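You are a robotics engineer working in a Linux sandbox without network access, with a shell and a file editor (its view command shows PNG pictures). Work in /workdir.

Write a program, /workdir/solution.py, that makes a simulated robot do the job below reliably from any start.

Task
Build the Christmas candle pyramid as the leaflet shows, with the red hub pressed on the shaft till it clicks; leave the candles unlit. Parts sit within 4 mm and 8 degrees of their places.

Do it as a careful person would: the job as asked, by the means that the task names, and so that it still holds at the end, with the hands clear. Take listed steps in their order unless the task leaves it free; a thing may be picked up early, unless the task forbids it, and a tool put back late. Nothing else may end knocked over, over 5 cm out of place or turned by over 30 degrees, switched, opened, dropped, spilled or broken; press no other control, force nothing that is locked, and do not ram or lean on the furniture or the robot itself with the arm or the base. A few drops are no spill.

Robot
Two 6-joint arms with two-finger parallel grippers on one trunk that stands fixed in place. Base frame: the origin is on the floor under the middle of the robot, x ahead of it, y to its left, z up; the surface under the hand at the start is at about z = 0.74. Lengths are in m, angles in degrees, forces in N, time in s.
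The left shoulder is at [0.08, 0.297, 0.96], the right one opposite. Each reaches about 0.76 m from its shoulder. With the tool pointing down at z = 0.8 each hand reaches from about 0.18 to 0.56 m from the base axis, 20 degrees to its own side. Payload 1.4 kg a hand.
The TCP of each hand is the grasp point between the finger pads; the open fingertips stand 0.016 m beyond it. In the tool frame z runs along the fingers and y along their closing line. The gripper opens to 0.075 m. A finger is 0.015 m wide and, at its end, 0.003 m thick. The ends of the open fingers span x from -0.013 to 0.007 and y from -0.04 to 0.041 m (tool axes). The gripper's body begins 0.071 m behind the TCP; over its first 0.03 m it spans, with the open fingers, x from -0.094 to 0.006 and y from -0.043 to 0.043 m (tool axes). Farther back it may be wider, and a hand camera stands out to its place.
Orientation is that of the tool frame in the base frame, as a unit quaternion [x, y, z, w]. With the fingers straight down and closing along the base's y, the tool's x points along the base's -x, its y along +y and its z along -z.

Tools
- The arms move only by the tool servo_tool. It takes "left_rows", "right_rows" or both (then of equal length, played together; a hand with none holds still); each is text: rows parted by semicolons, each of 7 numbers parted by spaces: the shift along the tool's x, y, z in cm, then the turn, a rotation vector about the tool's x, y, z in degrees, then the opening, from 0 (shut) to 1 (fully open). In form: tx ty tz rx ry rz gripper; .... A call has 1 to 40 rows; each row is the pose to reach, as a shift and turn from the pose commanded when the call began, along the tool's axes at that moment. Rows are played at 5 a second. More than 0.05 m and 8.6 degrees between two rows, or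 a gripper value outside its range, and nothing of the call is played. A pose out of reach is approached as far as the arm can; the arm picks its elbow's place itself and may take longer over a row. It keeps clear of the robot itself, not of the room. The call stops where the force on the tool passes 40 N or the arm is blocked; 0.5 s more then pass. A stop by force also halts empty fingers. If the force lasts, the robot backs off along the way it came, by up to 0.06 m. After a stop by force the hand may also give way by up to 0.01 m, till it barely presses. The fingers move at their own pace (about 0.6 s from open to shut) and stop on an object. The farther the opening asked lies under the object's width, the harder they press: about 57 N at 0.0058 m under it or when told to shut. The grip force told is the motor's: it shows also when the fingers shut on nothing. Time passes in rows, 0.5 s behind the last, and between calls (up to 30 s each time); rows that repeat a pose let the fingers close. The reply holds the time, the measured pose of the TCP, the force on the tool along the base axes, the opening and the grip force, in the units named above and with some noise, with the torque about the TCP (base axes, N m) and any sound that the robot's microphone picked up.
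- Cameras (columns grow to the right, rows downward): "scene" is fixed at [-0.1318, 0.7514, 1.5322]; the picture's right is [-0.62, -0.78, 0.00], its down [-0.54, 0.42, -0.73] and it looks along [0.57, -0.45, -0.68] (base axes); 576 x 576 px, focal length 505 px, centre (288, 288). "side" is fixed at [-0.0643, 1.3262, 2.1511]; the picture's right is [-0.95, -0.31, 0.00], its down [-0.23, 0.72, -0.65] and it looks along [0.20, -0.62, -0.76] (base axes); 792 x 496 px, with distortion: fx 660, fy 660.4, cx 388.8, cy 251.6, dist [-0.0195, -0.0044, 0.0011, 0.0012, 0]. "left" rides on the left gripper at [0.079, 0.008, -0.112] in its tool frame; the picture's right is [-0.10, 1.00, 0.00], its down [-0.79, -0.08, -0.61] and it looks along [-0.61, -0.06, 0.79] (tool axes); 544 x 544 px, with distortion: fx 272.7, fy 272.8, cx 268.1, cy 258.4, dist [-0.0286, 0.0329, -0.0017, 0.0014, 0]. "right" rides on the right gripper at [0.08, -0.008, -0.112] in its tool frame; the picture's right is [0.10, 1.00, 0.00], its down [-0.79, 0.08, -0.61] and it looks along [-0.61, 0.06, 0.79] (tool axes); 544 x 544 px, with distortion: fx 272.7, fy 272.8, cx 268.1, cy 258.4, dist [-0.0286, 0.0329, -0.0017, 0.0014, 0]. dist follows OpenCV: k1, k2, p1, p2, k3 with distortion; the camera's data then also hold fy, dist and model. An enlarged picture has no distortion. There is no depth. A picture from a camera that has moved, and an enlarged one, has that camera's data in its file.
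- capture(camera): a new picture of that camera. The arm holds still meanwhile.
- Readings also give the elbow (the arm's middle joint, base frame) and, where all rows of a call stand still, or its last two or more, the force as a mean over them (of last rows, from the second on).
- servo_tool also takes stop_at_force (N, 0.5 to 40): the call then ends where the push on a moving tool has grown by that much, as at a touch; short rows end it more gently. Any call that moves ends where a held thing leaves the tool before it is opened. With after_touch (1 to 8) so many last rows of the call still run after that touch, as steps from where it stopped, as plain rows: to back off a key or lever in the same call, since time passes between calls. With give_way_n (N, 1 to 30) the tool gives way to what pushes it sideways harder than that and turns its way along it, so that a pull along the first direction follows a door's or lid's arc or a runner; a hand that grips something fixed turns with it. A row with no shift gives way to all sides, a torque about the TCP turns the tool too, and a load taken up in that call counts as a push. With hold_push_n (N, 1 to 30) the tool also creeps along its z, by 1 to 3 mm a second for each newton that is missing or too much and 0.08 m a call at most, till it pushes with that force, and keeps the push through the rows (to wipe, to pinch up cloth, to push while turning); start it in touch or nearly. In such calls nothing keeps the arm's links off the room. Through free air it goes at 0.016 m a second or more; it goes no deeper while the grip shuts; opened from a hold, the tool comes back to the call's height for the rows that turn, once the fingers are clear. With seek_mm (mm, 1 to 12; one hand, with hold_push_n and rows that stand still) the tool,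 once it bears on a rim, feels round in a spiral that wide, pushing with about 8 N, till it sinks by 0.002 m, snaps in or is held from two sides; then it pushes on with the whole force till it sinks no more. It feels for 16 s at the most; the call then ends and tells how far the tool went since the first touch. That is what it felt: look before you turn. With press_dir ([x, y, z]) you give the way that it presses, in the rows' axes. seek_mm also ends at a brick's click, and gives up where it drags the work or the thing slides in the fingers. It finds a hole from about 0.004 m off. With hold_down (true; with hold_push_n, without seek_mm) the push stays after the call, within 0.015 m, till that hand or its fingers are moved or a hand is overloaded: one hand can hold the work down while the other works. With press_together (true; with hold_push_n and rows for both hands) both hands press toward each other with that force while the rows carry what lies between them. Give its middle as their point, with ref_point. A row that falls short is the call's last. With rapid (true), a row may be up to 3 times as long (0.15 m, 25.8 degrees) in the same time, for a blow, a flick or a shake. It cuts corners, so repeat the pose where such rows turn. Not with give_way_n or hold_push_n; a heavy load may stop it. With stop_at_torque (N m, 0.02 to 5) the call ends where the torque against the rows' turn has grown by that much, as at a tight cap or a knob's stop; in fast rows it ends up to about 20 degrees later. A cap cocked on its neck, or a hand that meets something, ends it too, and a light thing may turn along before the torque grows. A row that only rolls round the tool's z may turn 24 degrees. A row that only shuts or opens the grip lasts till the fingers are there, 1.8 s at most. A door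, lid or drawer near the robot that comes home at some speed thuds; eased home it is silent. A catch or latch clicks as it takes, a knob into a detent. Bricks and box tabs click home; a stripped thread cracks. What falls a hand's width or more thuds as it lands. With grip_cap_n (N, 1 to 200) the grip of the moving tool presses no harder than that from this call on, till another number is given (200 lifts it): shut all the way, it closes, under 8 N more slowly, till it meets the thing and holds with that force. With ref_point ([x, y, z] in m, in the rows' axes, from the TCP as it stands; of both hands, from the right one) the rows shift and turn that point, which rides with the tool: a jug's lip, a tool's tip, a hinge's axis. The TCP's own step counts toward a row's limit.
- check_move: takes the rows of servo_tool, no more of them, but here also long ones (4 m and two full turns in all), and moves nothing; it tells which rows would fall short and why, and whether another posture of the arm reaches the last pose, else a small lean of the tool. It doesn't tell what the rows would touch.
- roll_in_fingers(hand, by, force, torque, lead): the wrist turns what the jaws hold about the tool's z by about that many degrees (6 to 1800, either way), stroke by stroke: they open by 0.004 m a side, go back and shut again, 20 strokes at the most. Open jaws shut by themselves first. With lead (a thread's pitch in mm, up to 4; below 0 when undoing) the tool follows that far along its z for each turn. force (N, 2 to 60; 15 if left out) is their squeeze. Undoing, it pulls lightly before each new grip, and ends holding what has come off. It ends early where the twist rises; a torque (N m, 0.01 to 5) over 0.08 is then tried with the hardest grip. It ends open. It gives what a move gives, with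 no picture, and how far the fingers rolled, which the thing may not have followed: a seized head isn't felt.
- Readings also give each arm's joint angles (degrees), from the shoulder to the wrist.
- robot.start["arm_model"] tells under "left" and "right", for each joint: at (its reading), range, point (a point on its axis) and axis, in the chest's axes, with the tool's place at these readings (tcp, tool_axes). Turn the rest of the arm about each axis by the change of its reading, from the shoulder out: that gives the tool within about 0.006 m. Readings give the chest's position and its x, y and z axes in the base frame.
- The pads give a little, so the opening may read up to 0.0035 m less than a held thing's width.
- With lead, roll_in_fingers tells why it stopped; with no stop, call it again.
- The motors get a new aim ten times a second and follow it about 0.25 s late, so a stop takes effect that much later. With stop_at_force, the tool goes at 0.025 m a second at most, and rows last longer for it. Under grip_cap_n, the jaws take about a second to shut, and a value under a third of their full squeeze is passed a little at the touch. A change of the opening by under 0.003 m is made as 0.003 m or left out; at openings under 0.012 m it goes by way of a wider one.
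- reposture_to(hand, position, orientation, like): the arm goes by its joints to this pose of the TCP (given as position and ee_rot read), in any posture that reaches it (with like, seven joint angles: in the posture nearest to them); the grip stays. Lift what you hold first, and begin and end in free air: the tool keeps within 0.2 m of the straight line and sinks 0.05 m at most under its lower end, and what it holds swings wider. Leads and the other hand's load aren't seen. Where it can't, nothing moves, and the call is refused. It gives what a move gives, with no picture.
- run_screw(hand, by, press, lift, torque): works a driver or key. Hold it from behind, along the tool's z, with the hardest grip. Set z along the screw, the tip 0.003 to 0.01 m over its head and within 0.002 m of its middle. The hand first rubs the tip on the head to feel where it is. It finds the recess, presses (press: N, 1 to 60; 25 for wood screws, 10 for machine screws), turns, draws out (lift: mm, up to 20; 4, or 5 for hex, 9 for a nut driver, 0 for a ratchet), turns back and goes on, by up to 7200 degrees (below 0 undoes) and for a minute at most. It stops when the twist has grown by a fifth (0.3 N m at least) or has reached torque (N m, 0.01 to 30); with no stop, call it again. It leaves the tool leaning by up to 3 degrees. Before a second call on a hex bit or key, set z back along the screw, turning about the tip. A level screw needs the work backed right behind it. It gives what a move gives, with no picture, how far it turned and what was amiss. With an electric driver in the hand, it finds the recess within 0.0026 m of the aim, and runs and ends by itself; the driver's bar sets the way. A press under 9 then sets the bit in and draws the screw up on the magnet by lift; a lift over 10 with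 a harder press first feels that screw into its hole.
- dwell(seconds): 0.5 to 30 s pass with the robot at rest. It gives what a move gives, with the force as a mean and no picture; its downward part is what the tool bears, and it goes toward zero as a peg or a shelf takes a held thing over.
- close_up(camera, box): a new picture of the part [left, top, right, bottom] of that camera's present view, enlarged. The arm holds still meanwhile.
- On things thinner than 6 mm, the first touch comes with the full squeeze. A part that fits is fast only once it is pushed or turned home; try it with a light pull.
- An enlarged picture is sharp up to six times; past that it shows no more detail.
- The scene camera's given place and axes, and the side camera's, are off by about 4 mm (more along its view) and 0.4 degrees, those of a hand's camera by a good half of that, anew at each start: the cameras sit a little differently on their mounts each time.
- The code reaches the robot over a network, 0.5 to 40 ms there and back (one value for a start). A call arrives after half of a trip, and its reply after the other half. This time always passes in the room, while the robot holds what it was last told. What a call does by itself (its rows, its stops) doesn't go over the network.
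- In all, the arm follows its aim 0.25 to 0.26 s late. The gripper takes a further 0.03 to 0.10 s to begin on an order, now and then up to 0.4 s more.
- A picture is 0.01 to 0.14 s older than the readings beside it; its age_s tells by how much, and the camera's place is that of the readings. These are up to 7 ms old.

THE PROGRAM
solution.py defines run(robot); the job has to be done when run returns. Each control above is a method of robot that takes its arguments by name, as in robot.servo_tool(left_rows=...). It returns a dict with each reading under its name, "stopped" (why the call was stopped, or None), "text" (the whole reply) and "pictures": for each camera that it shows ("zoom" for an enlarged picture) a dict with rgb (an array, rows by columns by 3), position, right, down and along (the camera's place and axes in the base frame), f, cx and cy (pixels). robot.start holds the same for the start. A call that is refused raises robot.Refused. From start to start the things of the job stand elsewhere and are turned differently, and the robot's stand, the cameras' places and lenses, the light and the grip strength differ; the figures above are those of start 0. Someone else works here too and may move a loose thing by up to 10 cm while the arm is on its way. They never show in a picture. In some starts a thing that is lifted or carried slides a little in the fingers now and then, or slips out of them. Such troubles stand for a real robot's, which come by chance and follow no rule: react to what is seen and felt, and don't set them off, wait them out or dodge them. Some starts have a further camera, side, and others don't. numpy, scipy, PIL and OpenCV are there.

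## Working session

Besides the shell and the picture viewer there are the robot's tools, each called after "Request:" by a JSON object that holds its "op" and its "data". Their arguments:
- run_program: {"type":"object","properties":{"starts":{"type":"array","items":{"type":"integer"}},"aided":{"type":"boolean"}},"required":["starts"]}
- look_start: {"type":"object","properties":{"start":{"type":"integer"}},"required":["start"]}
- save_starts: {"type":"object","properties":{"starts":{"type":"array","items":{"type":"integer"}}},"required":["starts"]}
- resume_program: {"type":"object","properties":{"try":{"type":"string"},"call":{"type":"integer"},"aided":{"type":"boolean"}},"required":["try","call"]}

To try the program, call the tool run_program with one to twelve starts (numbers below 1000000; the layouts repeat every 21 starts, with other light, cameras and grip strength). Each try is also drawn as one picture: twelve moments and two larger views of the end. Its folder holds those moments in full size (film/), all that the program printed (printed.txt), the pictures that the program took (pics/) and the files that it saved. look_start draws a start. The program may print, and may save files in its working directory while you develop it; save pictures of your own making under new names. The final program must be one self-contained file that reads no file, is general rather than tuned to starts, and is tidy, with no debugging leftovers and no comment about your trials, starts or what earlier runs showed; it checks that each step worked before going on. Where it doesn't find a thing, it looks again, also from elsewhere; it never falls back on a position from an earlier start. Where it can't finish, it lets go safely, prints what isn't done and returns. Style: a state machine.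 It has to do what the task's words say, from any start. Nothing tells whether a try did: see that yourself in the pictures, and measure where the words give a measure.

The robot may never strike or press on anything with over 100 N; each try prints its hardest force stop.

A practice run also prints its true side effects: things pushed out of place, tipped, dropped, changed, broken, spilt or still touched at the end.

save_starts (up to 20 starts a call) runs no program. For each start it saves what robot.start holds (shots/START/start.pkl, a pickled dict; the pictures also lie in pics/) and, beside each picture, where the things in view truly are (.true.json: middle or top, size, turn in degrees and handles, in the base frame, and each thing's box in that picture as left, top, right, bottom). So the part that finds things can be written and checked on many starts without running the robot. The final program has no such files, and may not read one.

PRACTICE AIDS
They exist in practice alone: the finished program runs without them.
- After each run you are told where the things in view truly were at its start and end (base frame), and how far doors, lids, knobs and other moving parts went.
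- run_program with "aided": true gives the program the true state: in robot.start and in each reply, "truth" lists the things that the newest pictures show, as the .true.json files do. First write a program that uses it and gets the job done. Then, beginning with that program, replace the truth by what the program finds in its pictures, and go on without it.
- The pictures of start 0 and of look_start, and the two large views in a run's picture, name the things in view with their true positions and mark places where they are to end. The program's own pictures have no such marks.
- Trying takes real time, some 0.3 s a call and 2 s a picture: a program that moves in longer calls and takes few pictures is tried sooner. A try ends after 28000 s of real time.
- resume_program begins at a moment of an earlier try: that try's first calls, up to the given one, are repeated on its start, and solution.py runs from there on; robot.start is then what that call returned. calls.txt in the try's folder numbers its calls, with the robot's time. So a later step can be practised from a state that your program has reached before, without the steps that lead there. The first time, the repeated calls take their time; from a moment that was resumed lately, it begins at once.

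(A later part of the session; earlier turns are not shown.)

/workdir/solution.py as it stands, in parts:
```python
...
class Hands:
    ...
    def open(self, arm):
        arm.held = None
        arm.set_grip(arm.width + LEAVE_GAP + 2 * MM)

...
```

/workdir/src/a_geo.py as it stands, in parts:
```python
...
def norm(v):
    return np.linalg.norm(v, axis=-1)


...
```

```bash
cd /workdir; show(){ echo "#### $1"; sed -n "$2,$3p" runs/053_start$1/dev.txt | grep -v -E "hover|confirm|settle" | cut -c1-200; }; show 291 1375 1412; show 273 645 680; show 277 1795 1835
```

```text
#### 291
     look 229 tray 0.92/665 | l  -0.3  -0.3  -0.6   0.1   0.1  -0.0 m2
       paddle    0.92/134   0.4  -0.2   0.0   0.4  -0.2   0.0 | sd   0.6   0.2   1.4   0.7   0.5   0.5
   twin [4.27 2.31]
== plan call 996 cpu 197
   route paddle 10.0 [('left', 36, array([34.,  0., 25.])), ('right', 120, array([ 6.,  0., 12.])), ('left', 30, array([32.,  0., 25.]))] turn 0 15.2s
== hand_over call 996 cpu 203
   travel left room 0.49 clear [ 7. 17.]
     look 230 tray 0.62/230 | l  -0.6   0.2  -1.7   0.2   0.3  -0.0 m5
       paddle    0.91/133  -0.2   0.0   0.0   0.3   0.4   0.2 | sd   0.7   0.2   1.5   0.8   0.5   0.5
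   twin [4.33 2.05]
   held change [-0.31  0.08  0.07  0.33  0.37  0.17]
   travel right room 0.25 clear [17.   11.16]
     look 231 tray 0.72/278 | r  -1.1   0.7  -1.0  -0.0   0.1   0.2 m3
       paddle    0.89/124   0.7  -1.0   1.0  -0.4  -0.4  -0.8 | sd   1.3   0.4   0.9   0.5   0.2   0.3
     look 232 tray 0.81/270 | r   0.5  -0.9  -1.0  -0.1   0.1  -0.1 m3
       paddle    0.74/115  -0.3  -0.0  -0.6   0.0   0.2  -0.0 | sd   1.0   0.3   0.8   0.4   0.2   0.3
   grasp miss [1.7  0.13 0.21] [ 0.51 -0.8  -0.39]
   width 9.2 10.3
     look 233 tray 0.81/270 | r   0.0  -0.0  -0.1  -0.0   0.0  -0.0 m0
       paddle    0.60/109  -0.6   0.2  -0.1   0.2  -0.2  -0.7 | sd   0.8   0.3   1.3   0.4   0.3   0.9
     look 234 WIDE tray 0.81/270 | r   0.0  -0.0  -0.1  -0.0   0.0  -0.0 m0
       paddle    0.58/114  -1.4   0.7   1.2   2.6   1.2  -1.5 | sd   1.5   0.3   2.3   0.6   0.4   1.1
!! trouble Lost('the paddle is not where it was') 
== recover call 1012 cpu 204
   travel left room 0.64 clear [14.46 17.  ]
     look 235 tray 0.86/1064 | r   0.0  -0.0  -0.2  -0.0   0.1   0.0 m0 | l  -2.3   0.3   0.9  -0.2   0.3  -0.1 m15
   regain 0.85 [-0.5  -0.2   0.03 -1.66  0.38  2.29]
== plan call 1018 cpu 205
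   route paddle 11.9 [('right', 119, array([ 7.,  0., 10.])), ('left', 30, array([36.,  0., 19.]))] turn 0 0.3s
== hand_over call 1018 cpu 205
   travel left room 0.15 clear [17. 17.]
   travel right room 0.21 clear [17. 17.]
     look 236 tray 0.79/678 | r  -1.1  -0.1  -0.7  -0.0   0.2   0.1 m3
       paddle    0.82/110  -0.3   0.5  -0.0   2.1  -0.4  -3.0 | sd   0.9   0.2   1.3   0.4   0.3   0.9
   twin [ 2.89 -1.32]
   held change [-0.57 -1.22 -0.03  2.1  -0.38 -3.  ]
#### 273
   lag [-3.91  8.2  -0.  ] [ 1.55 -3.8   3.13]
   lag [-0.15 -0.28 -0.  ] [ 4.23 -5.    4.17]
   lag [-0.15 -0.28 -0.  ] [ 4.23 -5.    4.17]
   steered -75.30991211454499 [ 0.57 -3.08  0.  ] [-2.63 -0.3   7.96]
     look 117 tray 0.75/473 | l   0.9  -0.1  -1.1   0.0   0.1  -0.2 m6
       base      0.93/471  -0.2   0.1   0.0   0.0   0.0  -0.2 | sd   0.1   0.3   0.1   0.0   0.0   0.1
   moved [-0.02 -3.27  0.02] [  0.01   0.02 -75.34]
== choose call 482 cpu 93
== plan call 482 cpu 93
   route candle 12.3 [('right', 48, array([ 0.,  0., 56.]))] turn 0 8.4s
== take call 482 cpu 97
   travel left room 0.15 clear [ 7.44 17.  ]
   travel right room 1.04 clear [17.    9.92]
     look 118 tray 0.63/393 | r   1.2  -1.5  -0.9  -0.1  -0.1  -0.2 m5
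       candle    0.77/44    0.7   0.1  -0.3  -0.1  -0.2   0.0 | sd   1.2   2.3   0.4   1.5   1.1   2.5
     look 119 tray 0.60/257 | r  -0.4  -0.2   0.5   0.1   0.2  -0.2 m6
       candle    0.00/0     0.0   0.0   0.0   0.0   0.0   0.0 | sd   1.3   2.4   0.4   1.5   1.1   2.5
     look 120 WIDE tray 0.60/259 | r  -0.4  -0.3   0.5   0.1   0.2  -0.2 m6
       candle    0.00/0     0.0   0.0   0.0   0.0   0.0   0.0 | sd   7.1   7.4   1.5   1.8   1.5   7.4
!! trouble Lost('the candle is not where it was') 
== recover call 490 cpu 98
== survey call 491 cpu 98
   travel right room 0.14 clear [ 6.87 17.  ]
   travel left room 0.10 clear [17. 17.]
     look 121 tray 0.78/802 | l   0.8  -0.4  -0.0  -0.1  -0.1  -0.0 m0
   travel left room 0.21 clear [17. 17.]
     look 122 tray 0.79/714 | l   0.3  -0.2   0.9   0.2  -0.1   0.0 m2
   travel left room 0.14 clear [17. 17.]
     look 123 tray 0.77/669 | l  -1.0   0.7   0.2   0.0  -0.0   0.1 m1
   travel left room 0.21 clear [17. 17.]
     look 124 tray 0.84/739 | l   0.5   1.2   0.9   0.0  -0.1   0.1 m3
   travel left room 0.63 clear [17. 17.]
     look 125 tray 0.82/761 | l  -0.2   0.7  -0.4   0.1   0.0   0.1 m1
   travel left room 0.31 clear [17. 17.]
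#### 277
== choose call 1259 cpu 246
== inspect call 1259 cpu 246
== steer call 1259 cpu 246
   stroke turntable paddle right lean 60 at [29.51 -0.   19.29] -5 [0. 0. 0.] share 1.00 5.5
   travel left room 0.15 clear [15.37 17.  ]
   travel right room 0.15 clear [17.    4.56]
     look 302 tray 0.76/359 | r  -0.8  -0.0  -0.3   0.0   0.2   0.1 m2
       paddle    0.86/168  -0.1   0.5   0.2   0.7   0.4   0.7 | sd   1.1   1.2   0.3   0.7   0.6   3.1
       hub       0.89/107  -0.1   0.4   0.2  -0.0   0.5  -0.0 | sd   0.3   1.4   0.6   0.9   0.5   1.5
       turntable 0.94/105   0.3   0.4   0.0  -0.3   0.3  -0.5 | sd   0.8   0.7   0.4   0.5   0.2   3.4
       base      1.00/13    0.9  -0.4  -0.0  -0.0  -0.0   0.1 | sd   0.8   0.7   0.1   0.0   0.0   0.9
     look 303 tray 0.72/423 | r  -0.6  -2.6  -1.5  -0.2   0.5  -0.3 m16
       paddle    0.85/171  -0.2  -0.3  -0.0  -0.3   0.1   0.2 | sd   0.9   0.9   0.3   0.5   0.4   2.6
       hub       0.83/106   0.1   0.7   0.0   0.1  -0.1   0.0 | sd   0.2   1.2   0.4   0.6   0.3   1.4
       turntable 0.93/110   0.2   0.5   0.0  -0.2   0.1  -0.0 | sd   0.5   0.6   0.3   0.4   0.2   2.6
       base      0.69/16    0.0   0.8  -0.0  -0.0   0.0   0.1 | sd   0.6   0.6   0.1   0.0   0.0   0.8
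   grasp miss [-2.74 -1.24  4.59] [-0.8  -0.81  0.79]
     look 304 tray 0.75/393 | r  -3.0  -1.7  -2.5  -0.2   0.7  -0.0 m29
       paddle    0.87/172   0.0  -0.0  -0.0  -0.1   0.1   0.2 | sd   0.7   0.8   0.3   0.4   0.4   2.2
       hub       0.86/92   -0.0  -0.1   0.1   0.0  -0.0   0.0 | sd   0.2   1.0   0.3   0.5   0.3   1.3
       turntable 0.88/113   0.1   0.1   0.0   0.1   0.1   0.3 | sd   0.4   0.5   0.3   0.3   0.2   2.2
       base      0.65/17    0.3   0.1   0.0  -0.0   0.0  -0.4 | sd   0.5   0.5   0.1   0.0   0.0   0.6
   grasp near [-0.54 -2.71  0.68] [-5.69 -1.44 -0.47]
!! trouble NoWay('out of reach') 
== recover call 1270 cpu 248
   withdraw NoWay('out of reach')
== survey call 1274 cpu 248
   travel right room 0.15 clear [13.36 17.  ]
   travel left room 0.14 clear [17. 17.]
     look 305 tray 0.91/616 | l  -0.5  -0.4  -0.1  -0.0   0.2   0.1 m1
   travel left room 0.17 clear [17. 17.]
     look 306 tray 0.81/781 | l   0.5  -0.9  -0.5  -0.0  -0.1  -0.2 m2
   travel left room 0.20 clear [17. 17.]
     look 307 tray 0.80/773 | l  -1.1   0.3   0.6   0.1   0.1   0.1 m2
   travel left room 0.50 clear [17. 17.]
```

```bash
cd /workdir; mkdir -p dev/old/r053; cp src/*.py dev/old/r053/; python3 dev/final.py && python3 -m py_compile solution.py && echo compiled; grep -n -E "\blog\(|open\(['\"]|pickle|imwrite|# dev|time\.|truth|print\(|TODO|__import__" solution.py; echo ---; grep -n -i -E "(#|\"\"\").*(trial|start [0-9]|earlier run|tuned|debug)" solution.py; head -40 solution.py; cp solution.py dev/old/sol054.py
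```

```text
3041 lines; longest 149
compiled
566:    return np.log(rgb + np.float32(8)) @ np.float32([(1 / 3, 1, 1), (1 / 3, 0, -2), (1 / 3, -1, 1)])
832:        return steps[(np.log(belief + 0.08).sum(1) * min(1, 80 / len(rows)) - 6 * np.log1p(strain / 12)).argmax()]
1173:    that of the TCP by a warp of some millimetres; the first is nearer the truth, but rows go by the second.
3036:        print('Not done: %s. Last trouble: %s.' % (', '.join(undone), self.trouble) if undone else 'The pyramid is built.')
---
"""Builds the Christmas candle pyramid in the leaflet's order: base, turntable, figures, pillars, cross,
candles, hub (pressed till it clicks) and paddles.

The hands' cameras match models of the tray and the parts against their pictures. That tells where the
parts are, and where the soft arms truly are. Grips, hand-overs and ways are planned from what was seen,
and each grip and each fit is measured before the next step. The state machine is the class Job, at the end.
"""

import collections
import contextlib
import functools
import itertools
import math
import operator

import cv2
import numpy as np
import scipy.fft
from scipy.spatial.transform import Rotation

cv2.setNumThreads(1)

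# ---------------------------------------------------------------------------------------------
# Geometry. Poses are 4x4 matrices, lengths are in metres, angles in radians.
# ---------------------------------------------------------------------------------------------

MM = 0.001
DEG = math.pi / 180
EX, EY, EZ = np.eye(3)


def vec(*values):
    return np.array(values, float)


def norm(v):
    return np.linalg.norm(v, axis=-1)


def unit(v):
```

Request:
{"op": "run_program", "data": {"starts": [296,297,299,301,302,303,305,306,308,309,311,314]}}

```text
start 296: the program ran to its end; ended at 1509 s after 1319 calls; force stops 0; side effects: none; picture: runs/054_start296/film.png
truly, at the start (base frame, m): eight-sided pyramid base middle [0.526, 0.065, 0.758], turned -89.0 degrees; white turntable middle [0.579, -0.253, 0.84], turned -89.0 degrees; wooden snowman middle [0.289, 0.277, 0.769], turned -111.0 degrees; wooden fir tree middle [0.362, 0.116, 0.785], turned -22.0 degrees; wooden fir tree middle [0.326, 0.004, 0.782], turned -3.0 degrees; turned pillar middle [0.441, -0.076, 0.819], turned -89.0 degrees; turned pillar middle [0.442, -0.122, 0.819], turned -89.0 degrees; turned pillar middle [0.444, -0.168, 0.819], turned -89.0 degrees; turned pillar middle [0.445, -0.214, 0.819], turned -89.0 degrees; top cross middle [0.576, -0.126, 0.761], turned -89.0 degrees; fan paddle middle [0.384, 0.391, 0.771], turned -48.0 degrees; fan paddle middle [0.432, 0.307, 0.771], turned -89.0 degrees; fan paddle middle [0.434, 0.232, 0.771], turned -89.0 degrees; fan paddle middle [0.566, 0.386, 0.771], turned -89.0 degrees; fan paddle middle [0.568, 0.311, 0.771], turned -89.0 degrees; fan paddle middle [0.57, 0.236, 0.771], turned -89.0 degrees
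truly, at the end (base frame, m): eight-sided pyramid base middle [0.526, 0.053, 0.758], turned -91.0 degrees; white turntable middle [0.526, 0.054, 0.845], turned -91.0 degrees; wooden snowman middle [0.491, 0.054, 0.8], turned -86.0 degrees; wooden fir tree middle [0.544, 0.084, 0.805], turned 145.0 degrees; wooden fir tree middle [0.543, 0.023, 0.804], turned -16.0 degrees; turned pillar middle [0.472, 0.003, 0.824], turned -68.0 degrees; turned pillar middle [0.579, 0.104, 0.824], turned -60.0 degrees; turned pillar middle [0.475, 0.107, 0.824], turned -59.0 degrees; turned pillar middle [0.576, 0.0, 0.824], turned -95.0 degrees; top cross middle [0.526, 0.053, 0.894], turned -92.0 degrees; fan paddle middle [0.526, 0.125, 0.94], turned 0.0 degrees; fan paddle middle [0.526, -0.018, 0.94], turned 180.0 degrees; fan paddle middle [0.464, 0.09, 0.94], turned 60.0 degrees; fan paddle middle [0.464, 0.018, 0.94], turned 120.0 degrees; fan paddle middle [0.588, 0.017, 0.94], turned -120.0 degrees; fan paddle middle [0.588, 0.089, 0.94], turned -60.0 degrees
The pyramid is built.

start 297: the program ran to its end; ended at 1497 s after 1405 calls; force stops 0; side effects: none; picture: runs/054_start297/film.png
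truly, at the start (base frame, m): eight-sided pyramid base middle [0.566, 0.218, 0.758], turned -90.0 degrees; white turntable middle [0.612, -0.101, 0.84], turned -90.0 degrees; wooden snowman middle [0.508, 0.439, 0.778], turned 148.0 degrees; wooden fir tree middle [0.37, 0.534, 0.782], turned -152.0 degrees; wooden fir tree middle [0.377, -0.04, 0.782], turned -35.0 degrees; turned pillar middle [0.479, 0.079, 0.819], turned -90.0 degrees; turned pillar middle [0.479, 0.033, 0.819], turned -90.0 degrees; turned pillar middle [0.479, -0.013, 0.819], turned -90.0 degrees; turned pillar middle [0.479, -0.059, 0.819], turned -90.0 degrees; top cross middle [0.612, 0.026, 0.761], turned -90.0 degrees; fan paddle middle [0.478, 0.537, 0.771], turned -90.0 degrees; fan paddle middle [0.351, 0.397, 0.751], turned -171.0 degrees; fan paddle middle [0.478, 0.387, 0.771], turned -90.0 degrees; fan paddle middle [0.614, 0.538, 0.771], turned -90.0 degrees; fan paddle middle [0.614, 0.463, 0.771], turned -90.0 degrees; fan paddle middle [0.614, 0.388, 0.771], turned -90.0 degrees
truly, at the end (base frame, m): eight-sided pyramid base middle [0.561, 0.213, 0.758], turned -94.0 degrees; white turntable middle [0.561, 0.212, 0.845], turned -96.0 degrees; wooden snowman middle [0.527, 0.216, 0.801], turned -92.0 degrees; wooden fir tree middle [0.576, 0.181, 0.804], turned -141.0 degrees; wooden fir tree middle [0.581, 0.241, 0.804], turned -165.0 degrees; turned pillar middle [0.617, 0.261, 0.824], turned -95.0 degrees; turned pillar middle [0.609, 0.158, 0.824], turned -57.0 degrees; turned pillar middle [0.513, 0.268, 0.824], turned -52.0 degrees; turned pillar middle [0.506, 0.164, 0.824], turned -42.0 degrees; top cross middle [0.562, 0.213, 0.894], turned -94.0 degrees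; fan paddle middle [0.629, 0.238, 0.94], turned -69.0 degrees; fan paddle middle [0.618, 0.168, 0.94], turned -129.0 degrees; fan paddle middle [0.55, 0.141, 0.94], turned 171.0 degrees; fan paddle middle [0.573, 0.283, 0.94], turned -9.0 degrees; fan paddle middle [0.506, 0.257, 0.94], turned 51.0 degrees; fan paddle middle [0.495, 0.186, 0.94], turned 111.0 degrees
The pyramid is built.

start 299: the program ran to its end; ended at 1341 s after 1197 calls; force stops 0; side effects: none; picture: runs/054_start299/film.png
truly, at the start (base frame, m): eight-sided pyramid base middle [0.526, 0.054, 0.758], turned -91.0 degrees; white turntable middle [0.568, -0.265, 0.84], turned -91.0 degrees; wooden snowman middle [0.344, 0.27, 0.778], turned 106.0 degrees; wooden fir tree middle [0.29, 0.253, 0.773], turned -1.0 degrees; wooden fir tree middle [0.305, 0.034, 0.773], turned 158.0 degrees; turned pillar middle [0.436, -0.083, 0.819], turned -91.0 degrees; turned pillar middle [0.436, -0.129, 0.819], turned -91.0 degrees; turned pillar middle [0.436, -0.175, 0.819], turned -91.0 degrees; turned pillar middle [0.435, -0.221, 0.819], turned -91.0 degrees; top cross middle [0.569, -0.138, 0.761], turned -91.0 degrees; fan paddle middle [0.441, 0.375, 0.771], turned -91.0 degrees; fan paddle middle [0.44, 0.3, 0.771], turned -91.0 degrees; fan paddle middle [0.317, 0.157, 0.753], turned 148.0 degrees; fan paddle middle [0.577, 0.374, 0.771], turned -91.0 degrees; fan paddle middle [0.576, 0.299, 0.771], turned -91.0 degrees; fan paddle middle [0.576, 0.224, 0.771], turned -91.0 degrees
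truly, at the end (base frame, m): eight-sided pyramid base middle [0.528, 0.049, 0.758], turned -91.0 degrees; white turntable middle [0.528, 0.049, 0.845], turned -89.0 degrees; wooden snowman middle [0.493, 0.049, 0.8], turned -89.0 degrees; wooden fir tree middle [0.547, 0.019, 0.805], turned -46.0 degrees; wooden fir tree middle [0.546, 0.08, 0.805], turned -83.0 degrees; turned pillar middle [0.579, -0.004, 0.824], turned -103.0 degrees; turned pillar middle [0.581, 0.101, 0.824], turned -61.0 degrees; turned pillar middle [0.475, -0.002, 0.824], turned -78.0 degrees; turned pillar middle [0.477, 0.102, 0.824], turned -65.0 degrees; top cross middle [0.529, 0.049, 0.894], turned -91.0 degrees; fan paddle middle [0.59, 0.085, 0.94], turned -60.0 degrees; fan paddle middle [0.59, 0.013, 0.94], turned -120.0 degrees; fan paddle middle [0.466, 0.085, 0.939], turned 60.0 degrees; fan paddle middle [0.528, 0.121, 0.94], turned 0.0 degrees; fan paddle middle [0.528, -0.023, 0.94], turned 180.0 degrees; fan paddle middle [0.466, 0.013, 0.94], turned 120.0 degrees
The pyramid is built.

start 301: the program ran to its end; ended at 1256 s after 1136 calls; force stops 0; side effects: none; picture: runs/054_start301/film.png
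truly, at the start (base frame, m): eight-sided pyramid base middle [0.563, 0.163, 0.758], turned 90.0 degrees; white turntable middle [0.555, -0.164, 0.84], turned -92.0 degrees; wooden snowman middle [0.409, 0.263, 0.778], turned -7.0 degrees; wooden fir tree middle [0.349, 0.394, 0.782], turned -85.0 degrees; wooden fir tree middle [0.404, 0.088, 0.782], turned 140.0 degrees; turned pillar middle [0.428, 0.021, 0.819], turned -92.0 degrees; turned pillar middle [0.427, -0.024, 0.819], turned -92.0 degrees; turned pillar middle [0.425, -0.07, 0.819], turned -92.0 degrees; turned pillar middle [0.424, -0.116, 0.819], turned -92.0 degrees; top cross middle [0.559, -0.037, 0.761], turned -92.0 degrees; fan paddle middle [0.403, 0.494, 0.772], turned -134.0 degrees; fan paddle middle [0.441, 0.404, 0.771], turned -92.0 degrees; fan paddle middle [0.356, 0.327, 0.764], turned -107.0 degrees; fan paddle middle [0.579, 0.475, 0.771], turned -92.0 degrees; fan paddle middle [0.577, 0.4, 0.771], turned -92.0 degrees; fan paddle middle [0.574, 0.325, 0.771], turned -92.0 degrees
truly, at the end (base frame, m): eight-sided pyramid base middle [0.526, 0.16, 0.758], turned 86.0 degrees; white turntable middle [0.526, 0.159, 0.845], turned -96.0 degrees; wooden snowman middle [0.491, 0.163, 0.801], turned -91.0 degrees; wooden fir tree middle [0.54, 0.128, 0.805], turned 29.0 degrees; wooden fir tree middle [0.547, 0.188, 0.804], turned 147.0 degrees; turned pillar middle [0.581, 0.208, 0.824], turned -76.0 degrees; turned pillar middle [0.471, 0.111, 0.824], turned -79.0 degrees; turned pillar middle [0.574, 0.104, 0.824], turned -99.0 degrees; turned pillar middle [0.477, 0.215, 0.824], turned -79.0 degrees; top cross middle [0.526, 0.159, 0.894], turned -94.0 degrees; fan paddle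 middle [0.532, 0.231, 0.94], turned -5.0 degrees; fan paddle middle [0.467, 0.201, 0.94], turned 55.0 degrees; fan paddle middle [0.591, 0.19, 0.94], turned -65.0 degrees; fan paddle middle [0.461, 0.129, 0.94], turned 115.0 degrees; fan paddle middle [0.585, 0.119, 0.94], turned -125.0 degrees; fan paddle middle [0.52, 0.088, 0.94], turned 175.0 degrees
The pyramid is built.

start 302: the program ran to its end; ended at 1466 s after 1306 calls; force stops 0; side effects: none; picture: runs/054_start302/film.png
truly, at the start (base frame, m): eight-sided pyramid base middle [0.556, 0.038, 0.758], turned -90.0 degrees; white turntable middle [0.622, -0.301, 0.84], turned -90.0 degrees; wooden snowman middle [0.368, 0.128, 0.778], turned -153.0 degrees; wooden fir tree middle [0.352, 0.215, 0.773], turned 20.0 degrees; wooden fir tree middle [0.374, 0.04, 0.782], turned -69.0 degrees; turned pillar middle [0.489, -0.12, 0.819], turned -90.0 degrees; turned pillar middle [0.489, -0.166, 0.819], turned -90.0 degrees; turned pillar middle [0.489, -0.212, 0.819], turned -90.0 degrees; turned pillar middle [0.489, -0.258, 0.819], turned -90.0 degrees; top cross middle [0.622, -0.174, 0.761], turned -90.0 degrees; fan paddle middle [0.489, 0.338, 0.771], turned -90.0 degrees; fan paddle middle [0.353, 0.307, 0.752], turned -66.0 degrees; fan paddle middle [0.489, 0.188, 0.771], turned -90.0 degrees; fan paddle middle [0.662, 0.386, 0.754], turned 88.0 degrees; fan paddle middle [0.625, 0.263, 0.771], turned -90.0 degrees; fan paddle middle [0.625, 0.188, 0.771], turned -90.0 degrees
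truly, at the end (base frame, m): eight-sided pyramid base middle [0.563, 0.033, 0.758], turned -94.0 degrees; white turntable middle [0.563, 0.034, 0.845], turned -94.0 degrees; wooden snowman middle [0.528, 0.035, 0.8], turned -91.0 degrees; wooden fir tree middle [0.582, 0.063, 0.804], turned 23.0 degrees; wooden fir tree middle [0.578, 0.002, 0.804], turned -75.0 degrees; turned pillar middle [0.619, 0.082, 0.824], turned -48.0 degrees; turned pillar middle [0.611, -0.023, 0.824], turned -95.0 degrees; turned pillar middle [0.507, -0.015, 0.824], turned -50.0 degrees; turned pillar middle [0.515, 0.089, 0.824], turned -66.0 degrees; top cross middle [0.563, 0.033, 0.894], turned -94.0 degrees; fan paddle middle [0.558, -0.038, 0.94], turned 176.0 degrees; fan paddle middle [0.498, 0.002, 0.94], turned 116.0 degrees; fan paddle middle [0.567, 0.105, 0.94], turned -4.0 degrees; fan paddle middle [0.627, 0.065, 0.94], turned -64.0 degrees; fan paddle middle [0.622, -0.006, 0.94], turned -124.0 degrees; fan paddle middle [0.503, 0.073, 0.94], turned 56.0 degrees
The pyramid is built.

start 303: the program ran to its end; ended at 1210 s after 1129 calls; force stops 0; side effects: none; picture: runs/054_start303/film.png
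truly, at the start (base frame, m): eight-sided pyramid base middle [0.52, 0.06, 0.758], turned -90.0 degrees; white turntable middle [0.565, -0.259, 0.84], turned -90.0 degrees; wooden snowman middle [0.325, 0.208, 0.778], turned -14.0 degrees; wooden fir tree middle [0.29, 0.139, 0.773], turned -115.0 degrees; wooden fir tree middle [0.314, -0.174, 0.782], turned -164.0 degrees; turned pillar middle [0.432, -0.078, 0.819], turned -90.0 degrees; turned pillar middle [0.432, -0.124, 0.819], turned -90.0 degrees; turned pillar middle [0.432, -0.17, 0.819], turned -90.0 degrees; turned pillar middle [0.432, -0.216, 0.819], turned -90.0 degrees; top cross middle [0.565, -0.132, 0.761], turned -90.0 degrees; fan paddle middle [0.349, 0.436, 0.756], turned -48.0 degrees; fan paddle middle [0.433, 0.305, 0.771], turned -90.0 degrees; fan paddle middle [0.433, 0.23, 0.771], turned -90.0 degrees; fan paddle middle [0.495, 0.384, 0.771], turned 118.0 degrees; fan paddle middle [0.569, 0.305, 0.771], turned -90.0 degrees; fan paddle middle [0.569, 0.23, 0.771], turned -90.0 degrees
truly, at the end (base frame, m): eight-sided pyramid base middle [0.527, 0.049, 0.758], turned -93.0 degrees; white turntable middle [0.527, 0.049, 0.845], turned -95.0 degrees; wooden snowman middle [0.492, 0.052, 0.801], turned -94.0 degrees; wooden fir tree middle [0.547, 0.077, 0.804], turned -89.0 degrees; wooden fir tree middle [0.542, 0.017, 0.804], turned 164.0 degrees; turned pillar middle [0.582, 0.098, 0.824], turned -63.0 degrees; turned pillar middle [0.478, 0.103, 0.824], turned -61.0 degrees; turned pillar middle [0.473, -0.001, 0.824], turned -85.0 degrees; turned pillar middle [0.577, -0.006, 0.824], turned -85.0 degrees; top cross middle [0.527, 0.048, 0.894], turned -93.0 degrees;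 fan paddle middle [0.463, 0.017, 0.94], turned 116.0 degrees; fan paddle middle [0.522, -0.023, 0.94], turned 176.0 degrees; fan paddle middle [0.587, 0.008, 0.94], turned -124.0 degrees; fan paddle middle [0.468, 0.089, 0.94], turned 56.0 degrees; fan paddle middle [0.592, 0.079, 0.94], turned -64.0 degrees; fan paddle middle [0.533, 0.12, 0.94], turned -4.0 degrees
The pyramid is built.

start 305: the program ran to its end; ended at 1415 s after 1217 calls; force stops 0; side effects: none; picture: runs/054_start305/film.png
truly, at the start (base frame, m): eight-sided pyramid base middle [0.518, 0.162, 0.758], turned -92.0 degrees; white turntable middle [0.553, -0.159, 0.84], turned -92.0 degrees; wooden snowman middle [0.358, 0.223, 0.781], turned -92.0 degrees; wooden fir tree middle [0.422, 0.276, 0.761], turned -106.0 degrees; wooden fir tree middle [0.357, 0.167, 0.785], turned -92.0 degrees; turned pillar middle [0.426, 0.027, 0.819], turned -92.0 degrees; turned pillar middle [0.424, -0.019, 0.819], turned -92.0 degrees; turned pillar middle [0.423, -0.065, 0.819], turned -92.0 degrees; turned pillar middle [0.421, -0.111, 0.819], turned -92.0 degrees; top cross middle [0.557, -0.032, 0.761], turned -92.0 degrees; fan paddle middle [0.442, 0.484, 0.771], turned -92.0 degrees; fan paddle middle [0.328, 0.402, 0.753], turned -159.0 degrees; fan paddle middle [0.449, 0.391, 0.768], turned -45.0 degrees; fan paddle middle [0.578, 0.48, 0.771], turned -92.0 degrees; fan paddle middle [0.6, 0.41, 0.764], turned -98.0 degrees; fan paddle middle [0.573, 0.33, 0.771], turned -92.0 degrees
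truly, at the end (base frame, m): eight-sided pyramid base middle [0.521, 0.156, 0.758], turned -94.0 degrees; white turntable middle [0.521, 0.156, 0.845], turned -92.0 degrees; wooden snowman middle [0.486, 0.157, 0.801], turned -90.0 degrees; wooden fir tree middle [0.538, 0.125, 0.804], turned -70.0 degrees; wooden fir tree middle [0.54, 0.185, 0.804], turned -75.0 degrees; turned pillar middle [0.569, 0.1, 0.824], turned -96.0 degrees; turned pillar middle [0.577, 0.204, 0.824], turned -89.0 degrees; turned pillar middle [0.465, 0.108, 0.824], turned -87.0 degrees; turned pillar middle [0.473, 0.212, 0.824], turned -82.0 degrees; top cross middle [0.521, 0.156, 0.894], turned -94.0 degrees; fan paddle middle [0.519, 0.084, 0.94], turned 178.0 degrees; fan paddle middle [0.46, 0.193, 0.94], turned 58.0 degrees; fan paddle middle [0.524, 0.227, 0.94], turned -2.0 degrees; fan paddle middle [0.585, 0.189, 0.94], turned -62.0 degrees; fan paddle middle [0.458, 0.122, 0.94], turned 118.0 degrees; fan paddle middle [0.582, 0.117, 0.94], turned -122.0 degrees
The pyramid is built.

start 306: the program ran to its end; ended at 1266 s after 1102 calls; force stops 0; side effects: none; picture: runs/054_start306/film.png
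truly, at the start (base frame, m): eight-sided pyramid base middle [0.52, 0.16, 0.758], turned -90.0 degrees; white turntable middle [0.565, -0.159, 0.84], turned -90.0 degrees; wooden snowman middle [0.358, 0.216, 0.781], turned -90.0 degrees; wooden fir tree middle [0.292, 0.22, 0.773], turned 0.0 degrees; wooden fir tree middle [0.363, -0.082, 0.782], turned -168.0 degrees; turned pillar middle [0.432, 0.022, 0.819], turned -90.0 degrees; turned pillar middle [0.432, -0.024, 0.819], turned -90.0 degrees; turned pillar middle [0.432, -0.07, 0.819], turned -90.0 degrees; turned pillar middle [0.432, -0.116, 0.819], turned -90.0 degrees; top cross middle [0.565, -0.032, 0.761], turned -90.0 degrees; fan paddle middle [0.433, 0.48, 0.771], turned -90.0 degrees; fan paddle middle [0.466, 0.383, 0.756], turned -164.0 degrees; fan paddle middle [0.298, 0.334, 0.756], turned 9.0 degrees; fan paddle middle [0.588, 0.497, 0.766], turned 109.0 degrees; fan paddle middle [0.569, 0.405, 0.771], turned -90.0 degrees; fan paddle middle [0.569, 0.33, 0.771], turned -90.0 degrees
truly, at the end (base frame, m): eight-sided pyramid base middle [0.521, 0.151, 0.758], turned -94.0 degrees; white turntable middle [0.522, 0.151, 0.845], turned -91.0 degrees; wooden snowman middle [0.487, 0.151, 0.801], turned -88.0 degrees; wooden fir tree middle [0.538, 0.12, 0.804], turned -142.0 degrees; wooden fir tree middle [0.54, 0.181, 0.804], turned -26.0 degrees; turned pillar middle [0.569, 0.095, 0.824], turned -78.0 degrees; turned pillar middle [0.474, 0.208, 0.824], turned -69.0 degrees; turned pillar middle [0.577, 0.199, 0.824], turned -39.0 degrees; turned pillar middle [0.466, 0.104, 0.824], turned -74.0 degrees; top cross middle [0.521, 0.151, 0.894], turned -95.0 degrees; fan paddle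 middle [0.52, 0.079, 0.94], turned 179.0 degrees; fan paddle middle [0.524, 0.223, 0.94], turned -1.0 degrees; fan paddle middle [0.459, 0.117, 0.94], turned 119.0 degrees; fan paddle middle [0.461, 0.189, 0.94], turned 59.0 degrees; fan paddle middle [0.585, 0.185, 0.94], turned -61.0 degrees; fan paddle middle [0.583, 0.114, 0.94], turned -121.0 degrees
The pyramid is built.

start 308: the program ran to its end; ended at 1422 s after 1230 calls; force stops 0; side effects: none; picture: runs/054_start308/film.png
truly, at the start (base frame, m): eight-sided pyramid base middle [0.57, 0.16, 0.758], turned -90.0 degrees; white turntable middle [0.615, -0.159, 0.84], turned -90.0 degrees; wooden snowman middle [0.408, 0.216, 0.781], turned -90.0 degrees; wooden fir tree middle [0.348, 0.248, 0.773], turned 102.0 degrees; wooden fir tree middle [0.348, 0.05, 0.773], turned 84.0 degrees; turned pillar middle [0.482, 0.022, 0.819], turned -90.0 degrees; turned pillar middle [0.482, -0.024, 0.819], turned -90.0 degrees; turned pillar middle [0.482, -0.07, 0.819], turned -90.0 degrees; turned pillar middle [0.482, -0.116, 0.819], turned -90.0 degrees; top cross middle [0.615, -0.032, 0.761], turned -90.0 degrees; fan paddle middle [0.393, 0.559, 0.756], turned 26.0 degrees; fan paddle middle [0.458, 0.342, 0.761], turned -176.0 degrees; fan paddle middle [0.389, 0.432, 0.756], turned 179.0 degrees; fan paddle middle [0.619, 0.48, 0.771], turned -90.0 degrees; fan paddle middle [0.619, 0.405, 0.771], turned -90.0 degrees; fan paddle middle [0.619, 0.33, 0.771], turned -90.0 degrees
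truly, at the end (base frame, m): eight-sided pyramid base middle [0.563, 0.16, 0.758], turned -89.0 degrees; white turntable middle [0.563, 0.16, 0.845], turned -91.0 degrees; wooden snowman middle [0.528, 0.161, 0.8], turned -88.0 degrees; wooden fir tree middle [0.58, 0.13, 0.804], turned 26.0 degrees; wooden fir tree middle [0.581, 0.19, 0.804], turned -63.0 degrees; turned pillar middle [0.614, 0.213, 0.824], turned -71.0 degrees; turned pillar middle [0.616, 0.109, 0.824], turned -16.0 degrees; turned pillar middle [0.512, 0.107, 0.824], turned -63.0 degrees; turned pillar middle [0.509, 0.211, 0.824], turned -44.0 degrees; top cross middle [0.563, 0.16, 0.894], turned -89.0 degrees; fan paddle middle [0.502, 0.198, 0.94], turned 59.0 degrees; fan paddle middle [0.564, 0.232, 0.94], turned -1.0 degrees; fan paddle middle [0.626, 0.195, 0.94], turned -61.0 degrees; fan paddle middle [0.5, 0.126, 0.94], turned 119.0 degrees; fan paddle middle [0.624, 0.123, 0.94], turned -121.0 degrees; fan paddle middle [0.561, 0.089, 0.94], turned 179.0 degrees
The pyramid is built.

start 309: the program ran to its end; ended at 1290 s after 1147 calls; force stops 0; side effects: none; picture: runs/054_start309/film.png
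truly, at the start (base frame, m): eight-sided pyramid base middle [0.52, 0.11, 0.758], turned -90.0 degrees; white turntable middle [0.565, -0.209, 0.84], turned -90.0 degrees; wooden snowman middle [0.294, 0.174, 0.769], turned -13.0 degrees; wooden fir tree middle [0.295, 0.273, 0.773], turned 71.0 degrees; wooden fir tree middle [0.288, 0.105, 0.752], turned -132.0 degrees; turned pillar middle [0.432, -0.028, 0.819], turned -90.0 degrees; turned pillar middle [0.432, -0.074, 0.819], turned -90.0 degrees; turned pillar middle [0.432, -0.12, 0.819], turned -90.0 degrees; turned pillar middle [0.432, -0.166, 0.819], turned -90.0 degrees; top cross middle [0.565, -0.082, 0.761], turned -90.0 degrees; fan paddle middle [0.36, 0.464, 0.765], turned 48.0 degrees; fan paddle middle [0.433, 0.355, 0.771], turned -90.0 degrees; fan paddle middle [0.433, 0.28, 0.771], turned -90.0 degrees; fan paddle middle [0.569, 0.43, 0.771], turned -90.0 degrees; fan paddle middle [0.569, 0.355, 0.771], turned -90.0 degrees; fan paddle middle [0.589, 0.285, 0.767], turned -71.0 degrees
truly, at the end (base frame, m): eight-sided pyramid base middle [0.523, 0.102, 0.758], turned -94.0 degrees; white turntable middle [0.523, 0.103, 0.845], turned -95.0 degrees; wooden snowman middle [0.488, 0.105, 0.801], turned -94.0 degrees; wooden fir tree middle [0.543, 0.131, 0.804], turned 172.0 degrees; wooden fir tree middle [0.538, 0.071, 0.804], turned -22.0 degrees; turned pillar middle [0.578, 0.151, 0.824], turned -38.0 degrees; turned pillar middle [0.467, 0.054, 0.824], turned -109.0 degrees; turned pillar middle [0.571, 0.046, 0.824], turned -79.0 degrees; turned pillar middle [0.475, 0.158, 0.824], turned -44.0 degrees; top cross middle [0.523, 0.102, 0.894], turned -94.0 degrees; fan paddle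 middle [0.463, 0.142, 0.94], turned 57.0 degrees; fan paddle middle [0.587, 0.135, 0.939], turned -63.0 degrees; fan paddle middle [0.52, 0.031, 0.94], turned 177.0 degrees; fan paddle middle [0.527, 0.174, 0.94], turned -3.0 degrees; fan paddle middle [0.584, 0.064, 0.939], turned -123.0 degrees; fan paddle middle [0.459, 0.07, 0.94], turned 117.0 degrees
The pyramid is built.

start 311: the program ran to its end; ended at 1552 s after 1241 calls; force stops 0; side effects: none; picture: runs/054_start311/film.png
truly, at the start (base frame, m): eight-sided pyramid base middle [0.47, 0.06, 0.758], turned -90.0 degrees; white turntable middle [0.515, -0.259, 0.84], turned -90.0 degrees; wooden snowman middle [0.238, 0.16, 0.769], turned 105.0 degrees; wooden fir tree middle [0.279, 0.412, 0.782], turned 91.0 degrees; wooden fir tree middle [0.248, 0.069, 0.773], turned 178.0 degrees; turned pillar middle [0.382, -0.078, 0.819], turned -90.0 degrees; turned pillar middle [0.382, -0.124, 0.819], turned -90.0 degrees; turned pillar middle [0.382, -0.17, 0.819], turned -90.0 degrees; turned pillar middle [0.382, -0.216, 0.819], turned -90.0 degrees; top cross middle [0.515, -0.132, 0.761], turned -90.0 degrees; fan paddle middle [0.383, 0.38, 0.771], turned -90.0 degrees; fan paddle middle [0.383, 0.305, 0.771], turned -90.0 degrees; fan paddle middle [0.383, 0.23, 0.771], turned -90.0 degrees; fan paddle middle [0.535, 0.392, 0.767], turned -56.0 degrees; fan paddle middle [0.519, 0.305, 0.771], turned -90.0 degrees; fan paddle middle [0.542, 0.201, 0.756], turned -87.0 degrees
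truly, at the end (base frame, m): eight-sided pyramid base middle [0.474, 0.051, 0.758], turned -94.0 degrees; white turntable middle [0.474, 0.051, 0.845], turned -93.0 degrees; wooden snowman middle [0.439, 0.053, 0.8], turned -94.0 degrees; wooden fir tree middle [0.493, 0.08, 0.804], turned -30.0 degrees; wooden fir tree middle [0.489, 0.02, 0.804], turned 172.0 degrees; turned pillar middle [0.425, 0.106, 0.824], turned -80.0 degrees; turned pillar middle [0.418, 0.003, 0.824], turned -84.0 degrees; turned pillar middle [0.529, 0.1, 0.824], turned -68.0 degrees; turned pillar middle [0.523, -0.004, 0.824], turned -88.0 degrees; top cross middle [0.474, 0.051, 0.894], turned -93.0 degrees; fan paddle middle [0.413, 0.09, 0.94], turned 57.0 degrees; fan paddle middle [0.534, 0.012, 0.94], turned -123.0 degrees; fan paddle middle [0.41, 0.018, 0.94], turned 117.0 degrees; fan paddle middle [0.477, 0.123, 0.94], turned -3.0 degrees; fan paddle middle [0.537, 0.084, 0.94], turned -63.0 degrees; fan paddle middle [0.47, -0.021, 0.94], turned 177.0 degrees
The pyramid is built.

start 314: the program ran to its end; ended at 1280 s after 1185 calls; force stops 0; side effects: none; picture: runs/054_start314/film.png
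truly, at the start (base frame, m): eight-sided pyramid base middle [0.573, 0.155, 0.758], turned -91.0 degrees; white turntable middle [0.612, -0.164, 0.84], turned -91.0 degrees; wooden snowman middle [0.462, 0.282, 0.761], turned -77.0 degrees; wooden fir tree middle [0.377, 0.285, 0.782], turned -80.0 degrees; wooden fir tree middle [0.372, 0.069, 0.782], turned -95.0 degrees; turned pillar middle [0.482, 0.019, 0.819], turned -91.0 degrees; turned pillar middle [0.482, -0.027, 0.819], turned -91.0 degrees; turned pillar middle [0.481, -0.073, 0.819], turned -91.0 degrees; turned pillar middle [0.48, -0.119, 0.819], turned -91.0 degrees; top cross middle [0.614, -0.037, 0.761], turned -91.0 degrees; fan paddle middle [0.491, 0.477, 0.771], turned -91.0 degrees; fan paddle middle [0.489, 0.402, 0.771], turned -91.0 degrees; fan paddle middle [0.488, 0.327, 0.771], turned -91.0 degrees; fan paddle middle [0.627, 0.474, 0.771], turned -91.0 degrees; fan paddle middle [0.37, 0.449, 0.753], turned 151.0 degrees; fan paddle middle [0.624, 0.324, 0.771], turned -91.0 degrees
truly, at the end (base frame, m): eight-sided pyramid base middle [0.576, 0.147, 0.758], turned -89.0 degrees; white turntable middle [0.577, 0.147, 0.845], turned -91.0 degrees; wooden snowman middle [0.542, 0.147, 0.801], turned -89.0 degrees; wooden fir tree middle [0.595, 0.177, 0.804], turned 52.0 degrees; wooden fir tree middle [0.594, 0.117, 0.804], turned -110.0 degrees; turned pillar middle [0.628, 0.2, 0.824], turned -62.0 degrees; turned pillar middle [0.523, 0.198, 0.824], turned -114.0 degrees; turned pillar middle [0.526, 0.093, 0.824], turned -78.0 degrees; turned pillar middle [0.63, 0.096, 0.824], turned -54.0 degrees; top cross middle [0.577, 0.146, 0.894], turned -89.0 degrees; fan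 paddle middle [0.573, 0.219, 0.94], turned 3.0 degrees; fan paddle middle [0.517, 0.108, 0.94], turned 123.0 degrees; fan paddle middle [0.641, 0.115, 0.94], turned -117.0 degrees; fan paddle middle [0.637, 0.186, 0.94], turned -57.0 degrees; fan paddle middle [0.513, 0.18, 0.94], turned 63.0 degrees; fan paddle middle [0.581, 0.075, 0.94], turned -177.0 degrees
The pyramid is built.
```

```bash
cd /workdir; cmp solution.py dev/old/sol054.py && echo same; python3 - <<'E'
import glob
for d in sorted(glob.glob('runs/054_*')):
    c=[l.split() for l in open(d+'/calls.txt') if l[0].isdigit()]
    n=[x[3] for x in c]
    ev=[(c[i][0],''.join(k[0] if k!='close_up' else 'z' for k in n[i-3:i+9])) for i in range(len(n)-1) if n[i]=='dwell' and n[i+1]!='reposture_to']
    print(d,len(n),ev[:-1])
E
ls runs/054_start296 runs/054_start296/film; ls runs/054_start296/pics | tail -30; cat dev/pc.py
```

```text
same
runs/054_start296 1319 [('1111', 'zssdsscczzss'), ('1158', 'czzdsscczzss')]
runs/054_start297 1405 []
runs/054_start299 1197 []
runs/054_start301 1136 []
runs/054_start302 1306 [('1055', 'sczdscczzssc')]
runs/054_start303 1129 []
runs/054_start305 1217 [('960', 'sczdsscczzss'), ('1015', 'zssdsssdrdrs'), ('1028', 'rczdssdrsscc')]
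runs/054_start306 1102 []
runs/054_start308 1230 [('1056', 'sczdsdrsczsc')]
runs/054_start309 1147 []
runs/054_start311 1241 [('807', 'zzsdsdrsczsc')]
runs/054_start314 1185 []
runs/054_start296:
calls.txt
film
film.png
pics
printed.txt
solution.py

runs/054_start296/film:
00_0s.png
01_36s.png
02_107s.png
03_181s.png
04_260s.png
05_362s.png
06_509s.png
07_704s.png
08_929s.png
09_1144s.png
10_1338s.png
11_1509s.png
969_left.json
969_left.png
970_right.json
970_right.png
971_zoom.json
971_zoom.png
972_zoom.json
972_zoom.png
975_right.json
975_right.png
976_zoom.json
976_zoom.png
979_right.json
979_right.png
980_zoom.json
980_zoom.png
985_right.json
985_right.png
986_zoom.json
986_zoom.png
990_left.json
990_left.png
991_zoom.json
991_zoom.png
995_left.json
995_left.png
996_zoom.json
996_zoom.png
999_left.json
999_left.png
# pc.py RUN SIZE COLS call0 call1 [step] [kind] : montage of a run's own pictures by call -> tmp/a.png
import sys,glob,cv2,numpy as np,os
def index(run):
    d=f'/workdir/runs/{run}'
    fs=sorted((int(os.path.basename(f).split('_')[0]),f) for f in glob.glob(d+'/pics/*.png')); fs=[x for x in fs if x[0]]
    cs=[l.split() for l in open(d+'/calls.txt')]; cs=[(int(p[0]),float(p[1])) for p in cs if len(p)>3 and p[3] in('capture','close_up')]
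    assert len(fs)==len(cs),(len(fs),len(cs))
    return [(c,t,n,f) for (c,t),(n,f) in zip(cs,fs)]
if __name__=='__main__':
    run,size,cols,a,b=sys.argv[1],*map(int,sys.argv[2:6]); step=int(sys.argv[6]) if len(sys.argv)>6 else 1; kind=sys.argv[7] if len(sys.argv)>7 else ''
    fs=[x for x in index(run) if a<=x[0]<=b and (kind in x[3] if kind!='whole' else 'zoom' not in x[3])][::step]; ims=[]
    for c,t,n,f in fs:
        im=cv2.resize(cv2.imread(f),(size,size),interpolation=cv2.INTER_AREA); cv2.putText(im,f'c{c} {t:.0f}s '+os.path.basename(f)[:-4],(4,16),0,.5,(0,255,255),1); ims.append(im)
    ims+=[ims[0]*0]*(-len(ims)%cols)
    cv2.imwrite('/workdir/tmp/a.png',np.vstack([np.hstack(ims[k:k+cols]) for k in range(0,len(ims),cols)])); print(len(fs))
```

```bash
cd /workdir; cat > /tmp/m.py <<'E'
import numpy as np
# base(x,y,yaw), turntable yaw, snowman(x,y,yaw), trees, pillars, cross(x,y,yaw), paddles(x,y,yaw)
R={296:((526,53,-91),-91,(491,54,-86),[(544,84),(543,23)],[(472,3),(579,104),(475,107),(576,0)],(526,53,-92),[(526,125,0),(526,-18,180),(464,90,60),(464,18,120),(588,17,-120),(588,89,-60)]),
297:((561,213,-94),-96,(527,216,-92),[(576,181),(581,241)],[(617,261),(609,158),(513,268),(506,164)],(562,213,-94),[(629,238,-69),(618,168,-129),(550,141,171),(573,283,-9),(506,257,51),(495,186,111)]),
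299:((528,49,-91),-89,(493,49,-89),[(547,19),(546,80)],[(579,-4),(581,101),(475,-2),(477,102)],(529,49,-91),[(590,85,-60),(590,13,-120),(466,85,60),(528,121,0),(528,-23,180),(466,13,120)]),
301:((526,160,86),-96,(491,163,-91),[(540,128),(547,188)],[(581,208),(471,111),(574,104),(477,215)],(526,159,-94),[(532,231,-5),(467,201,55),(591,190,-65),(461,129,115),(585,119,-125),(520,88,175)]),
302:((563,33,-94),-94,(528,35,-91),[(582,63),(578,2)],[(619,82),(611,-23),(507,-15),(515,89)],(563,33,-94),[(558,-38,176),(498,2,116),(567,105,-4),(627,65,-64),(622,-6,-124),(503,73,56)]),
303:((527,49,-93),-95,(492,52,-94),[(547,77),(542,17)],[(582,98),(478,103),(473,-1),(577,-6)],(527,48,-93),[(463,17,116),(522,-23,176),(587,8,-124),(468,89,56),(592,79,-64),(533,120,-4)]),
305:((521,156,-94),-92,(486,157,-90),[(538,125),(540,185)],[(569,100),(577,204),(465,108),(473,212)],(521,156,-94),[(519,84,178),(460,193,58),(524,227,-2),(585,189,-62),(458,122,118),(582,117,-122)]),
306:((521,151,-94),-91,(487,151,-88),[(538,120),(540,181)],[(569,95),(474,208),(577,199),(466,104)],(521,151,-95),[(520,79,179),(524,223,-1),(459,117,119),(461,189,59),(585,185,-61),(583,114,-121)]),
308:((563,160,-89),-91,(528,161,-88),[(580,130),(581,190)],[(614,213),(616,109),(512,107),(509,211)],(563,160,-89),[(502,198,59),(564,232,-1),(626,195,-61),(500,126,119),(624,123,-121),(561,89,179)]),
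309:((523,102,-94),-95,(488,105,-94),[(543,131),(538,71)],[(578,151),(467,54),(571,46),(475,158)],(523,102,-94),[(463,142,57),(587,135,-63),(520,31,177),(527,174,-3),(584,64,-123),(459,70,117)]),
311:((474,51,-94),-93,(439,53,-94),[(493,80),(489,20)],[(425,106),(418,3),(529,100),(523,-4)],(474,51,-93),[(413,90,57),(534,12,-123),(410,18,117),(477,123,-3),(537,84,-63),(470,-21,177)]),
314:((576,147,-89),-91,(542,147,-89),[(595,177),(594,117)],[(628,200),(523,198),(526,93),(630,96)],(577,146,-89),[(573,219,3),(517,108,123),(641,115,-117),(637,186,-57),(513,180,63),(581,75,-177)])}
P=lambda r,a:r*np.array([np.cos(np.radians(a)),np.sin(np.radians(a))]).T
w=lambda a,p:(np.array(a)+p/2)%p-p/2
for k,(b,t,s,tr,pi,c,pa) in R.items():
    o=np.array(b[:2]); off=lambda pts,r,a:max(np.linalg.norm(np.array(p[:2])-o-P(r,np.array(a)),axis=-1).min() for p in pts)
    h=w([p[2] for p in pa],60)
    print(k,'mm: snowman %.1f trees %.1f pillars %.1f cross %.1f paddles %.1f'%(off([s],35,[t+270]),off(tr,35,[t+150,t+30]),off(pi,73.5,b[2]+45+90*np.arange(4)),off([c],0,[0]),off(pa,71.7,h.mean()+30+60*np.arange(6))),'| deg: snowman',s[2]-t,'cross',w(c[2]-b[2],90),'paddles %.1f'%abs(h-h.mean()).max())
E
python3 /tmp/m.py
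```

```text
296 mm: snowman 0.4 trees 1.0 pillars 1.5 cross 0.0 paddles 1.2 | deg: snowman 5 cross -1.0 paddles 0.0
297 mm: snowman 1.0 trees 0.8 pillars 0.9 cross 1.0 paddles 1.6 | deg: snowman 4 cross 0.0 paddles 0.0
299 mm: snowman 0.6 trees 1.1 pillars 1.0 cross 1.0 paddles 0.3 | deg: snowman 0 cross 0.0 paddles 0.0
301 mm: snowman 0.7 trees 0.5 pillars 0.9 cross 1.0 paddles 0.7 | deg: snowman 5 cross 0.0 paddles 0.0
302 mm: snowman 0.4 trees 1.1 pillars 0.9 cross 0.0 paddles 1.2 | deg: snowman 3 cross 0.0 paddles 0.0
303 mm: snowman 0.1 trees 0.7 pillars 1.0 cross 1.0 paddles 1.5 | deg: snowman 1 cross 0.0 paddles 0.0
305 mm: snowman 0.2 trees 0.8 pillars 0.6 cross 0.0 paddles 1.0 | deg: snowman 2 cross 0.0 paddles 0.0
306 mm: snowman 1.2 trees 1.0 pillars 2.0 cross 0.0 paddles 1.8 | deg: snowman 3 cross -1.0 paddles 0.0
308 mm: snowman 0.4 trees 0.6 pillars 1.1 cross 0.0 paddles 1.2 | deg: snowman 3 cross 0.0 paddles 0.0
309 mm: snowman 0.1 trees 0.8 pillars 0.9 cross 0.0 paddles 1.4 | deg: snowman 1 cross 0.0 paddles 0.0
311 mm: snowman 0.2 trees 0.9 pillars 0.9 cross 0.0 paddles 1.0 | deg: snowman -1 cross 1.0 paddles 0.0
314 mm: snowman 1.2 trees 1.2 pillars 1.5 cross 1.4 paddles 1.3 | deg: snowman 2 cross 0.0 paddles 0.0
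```

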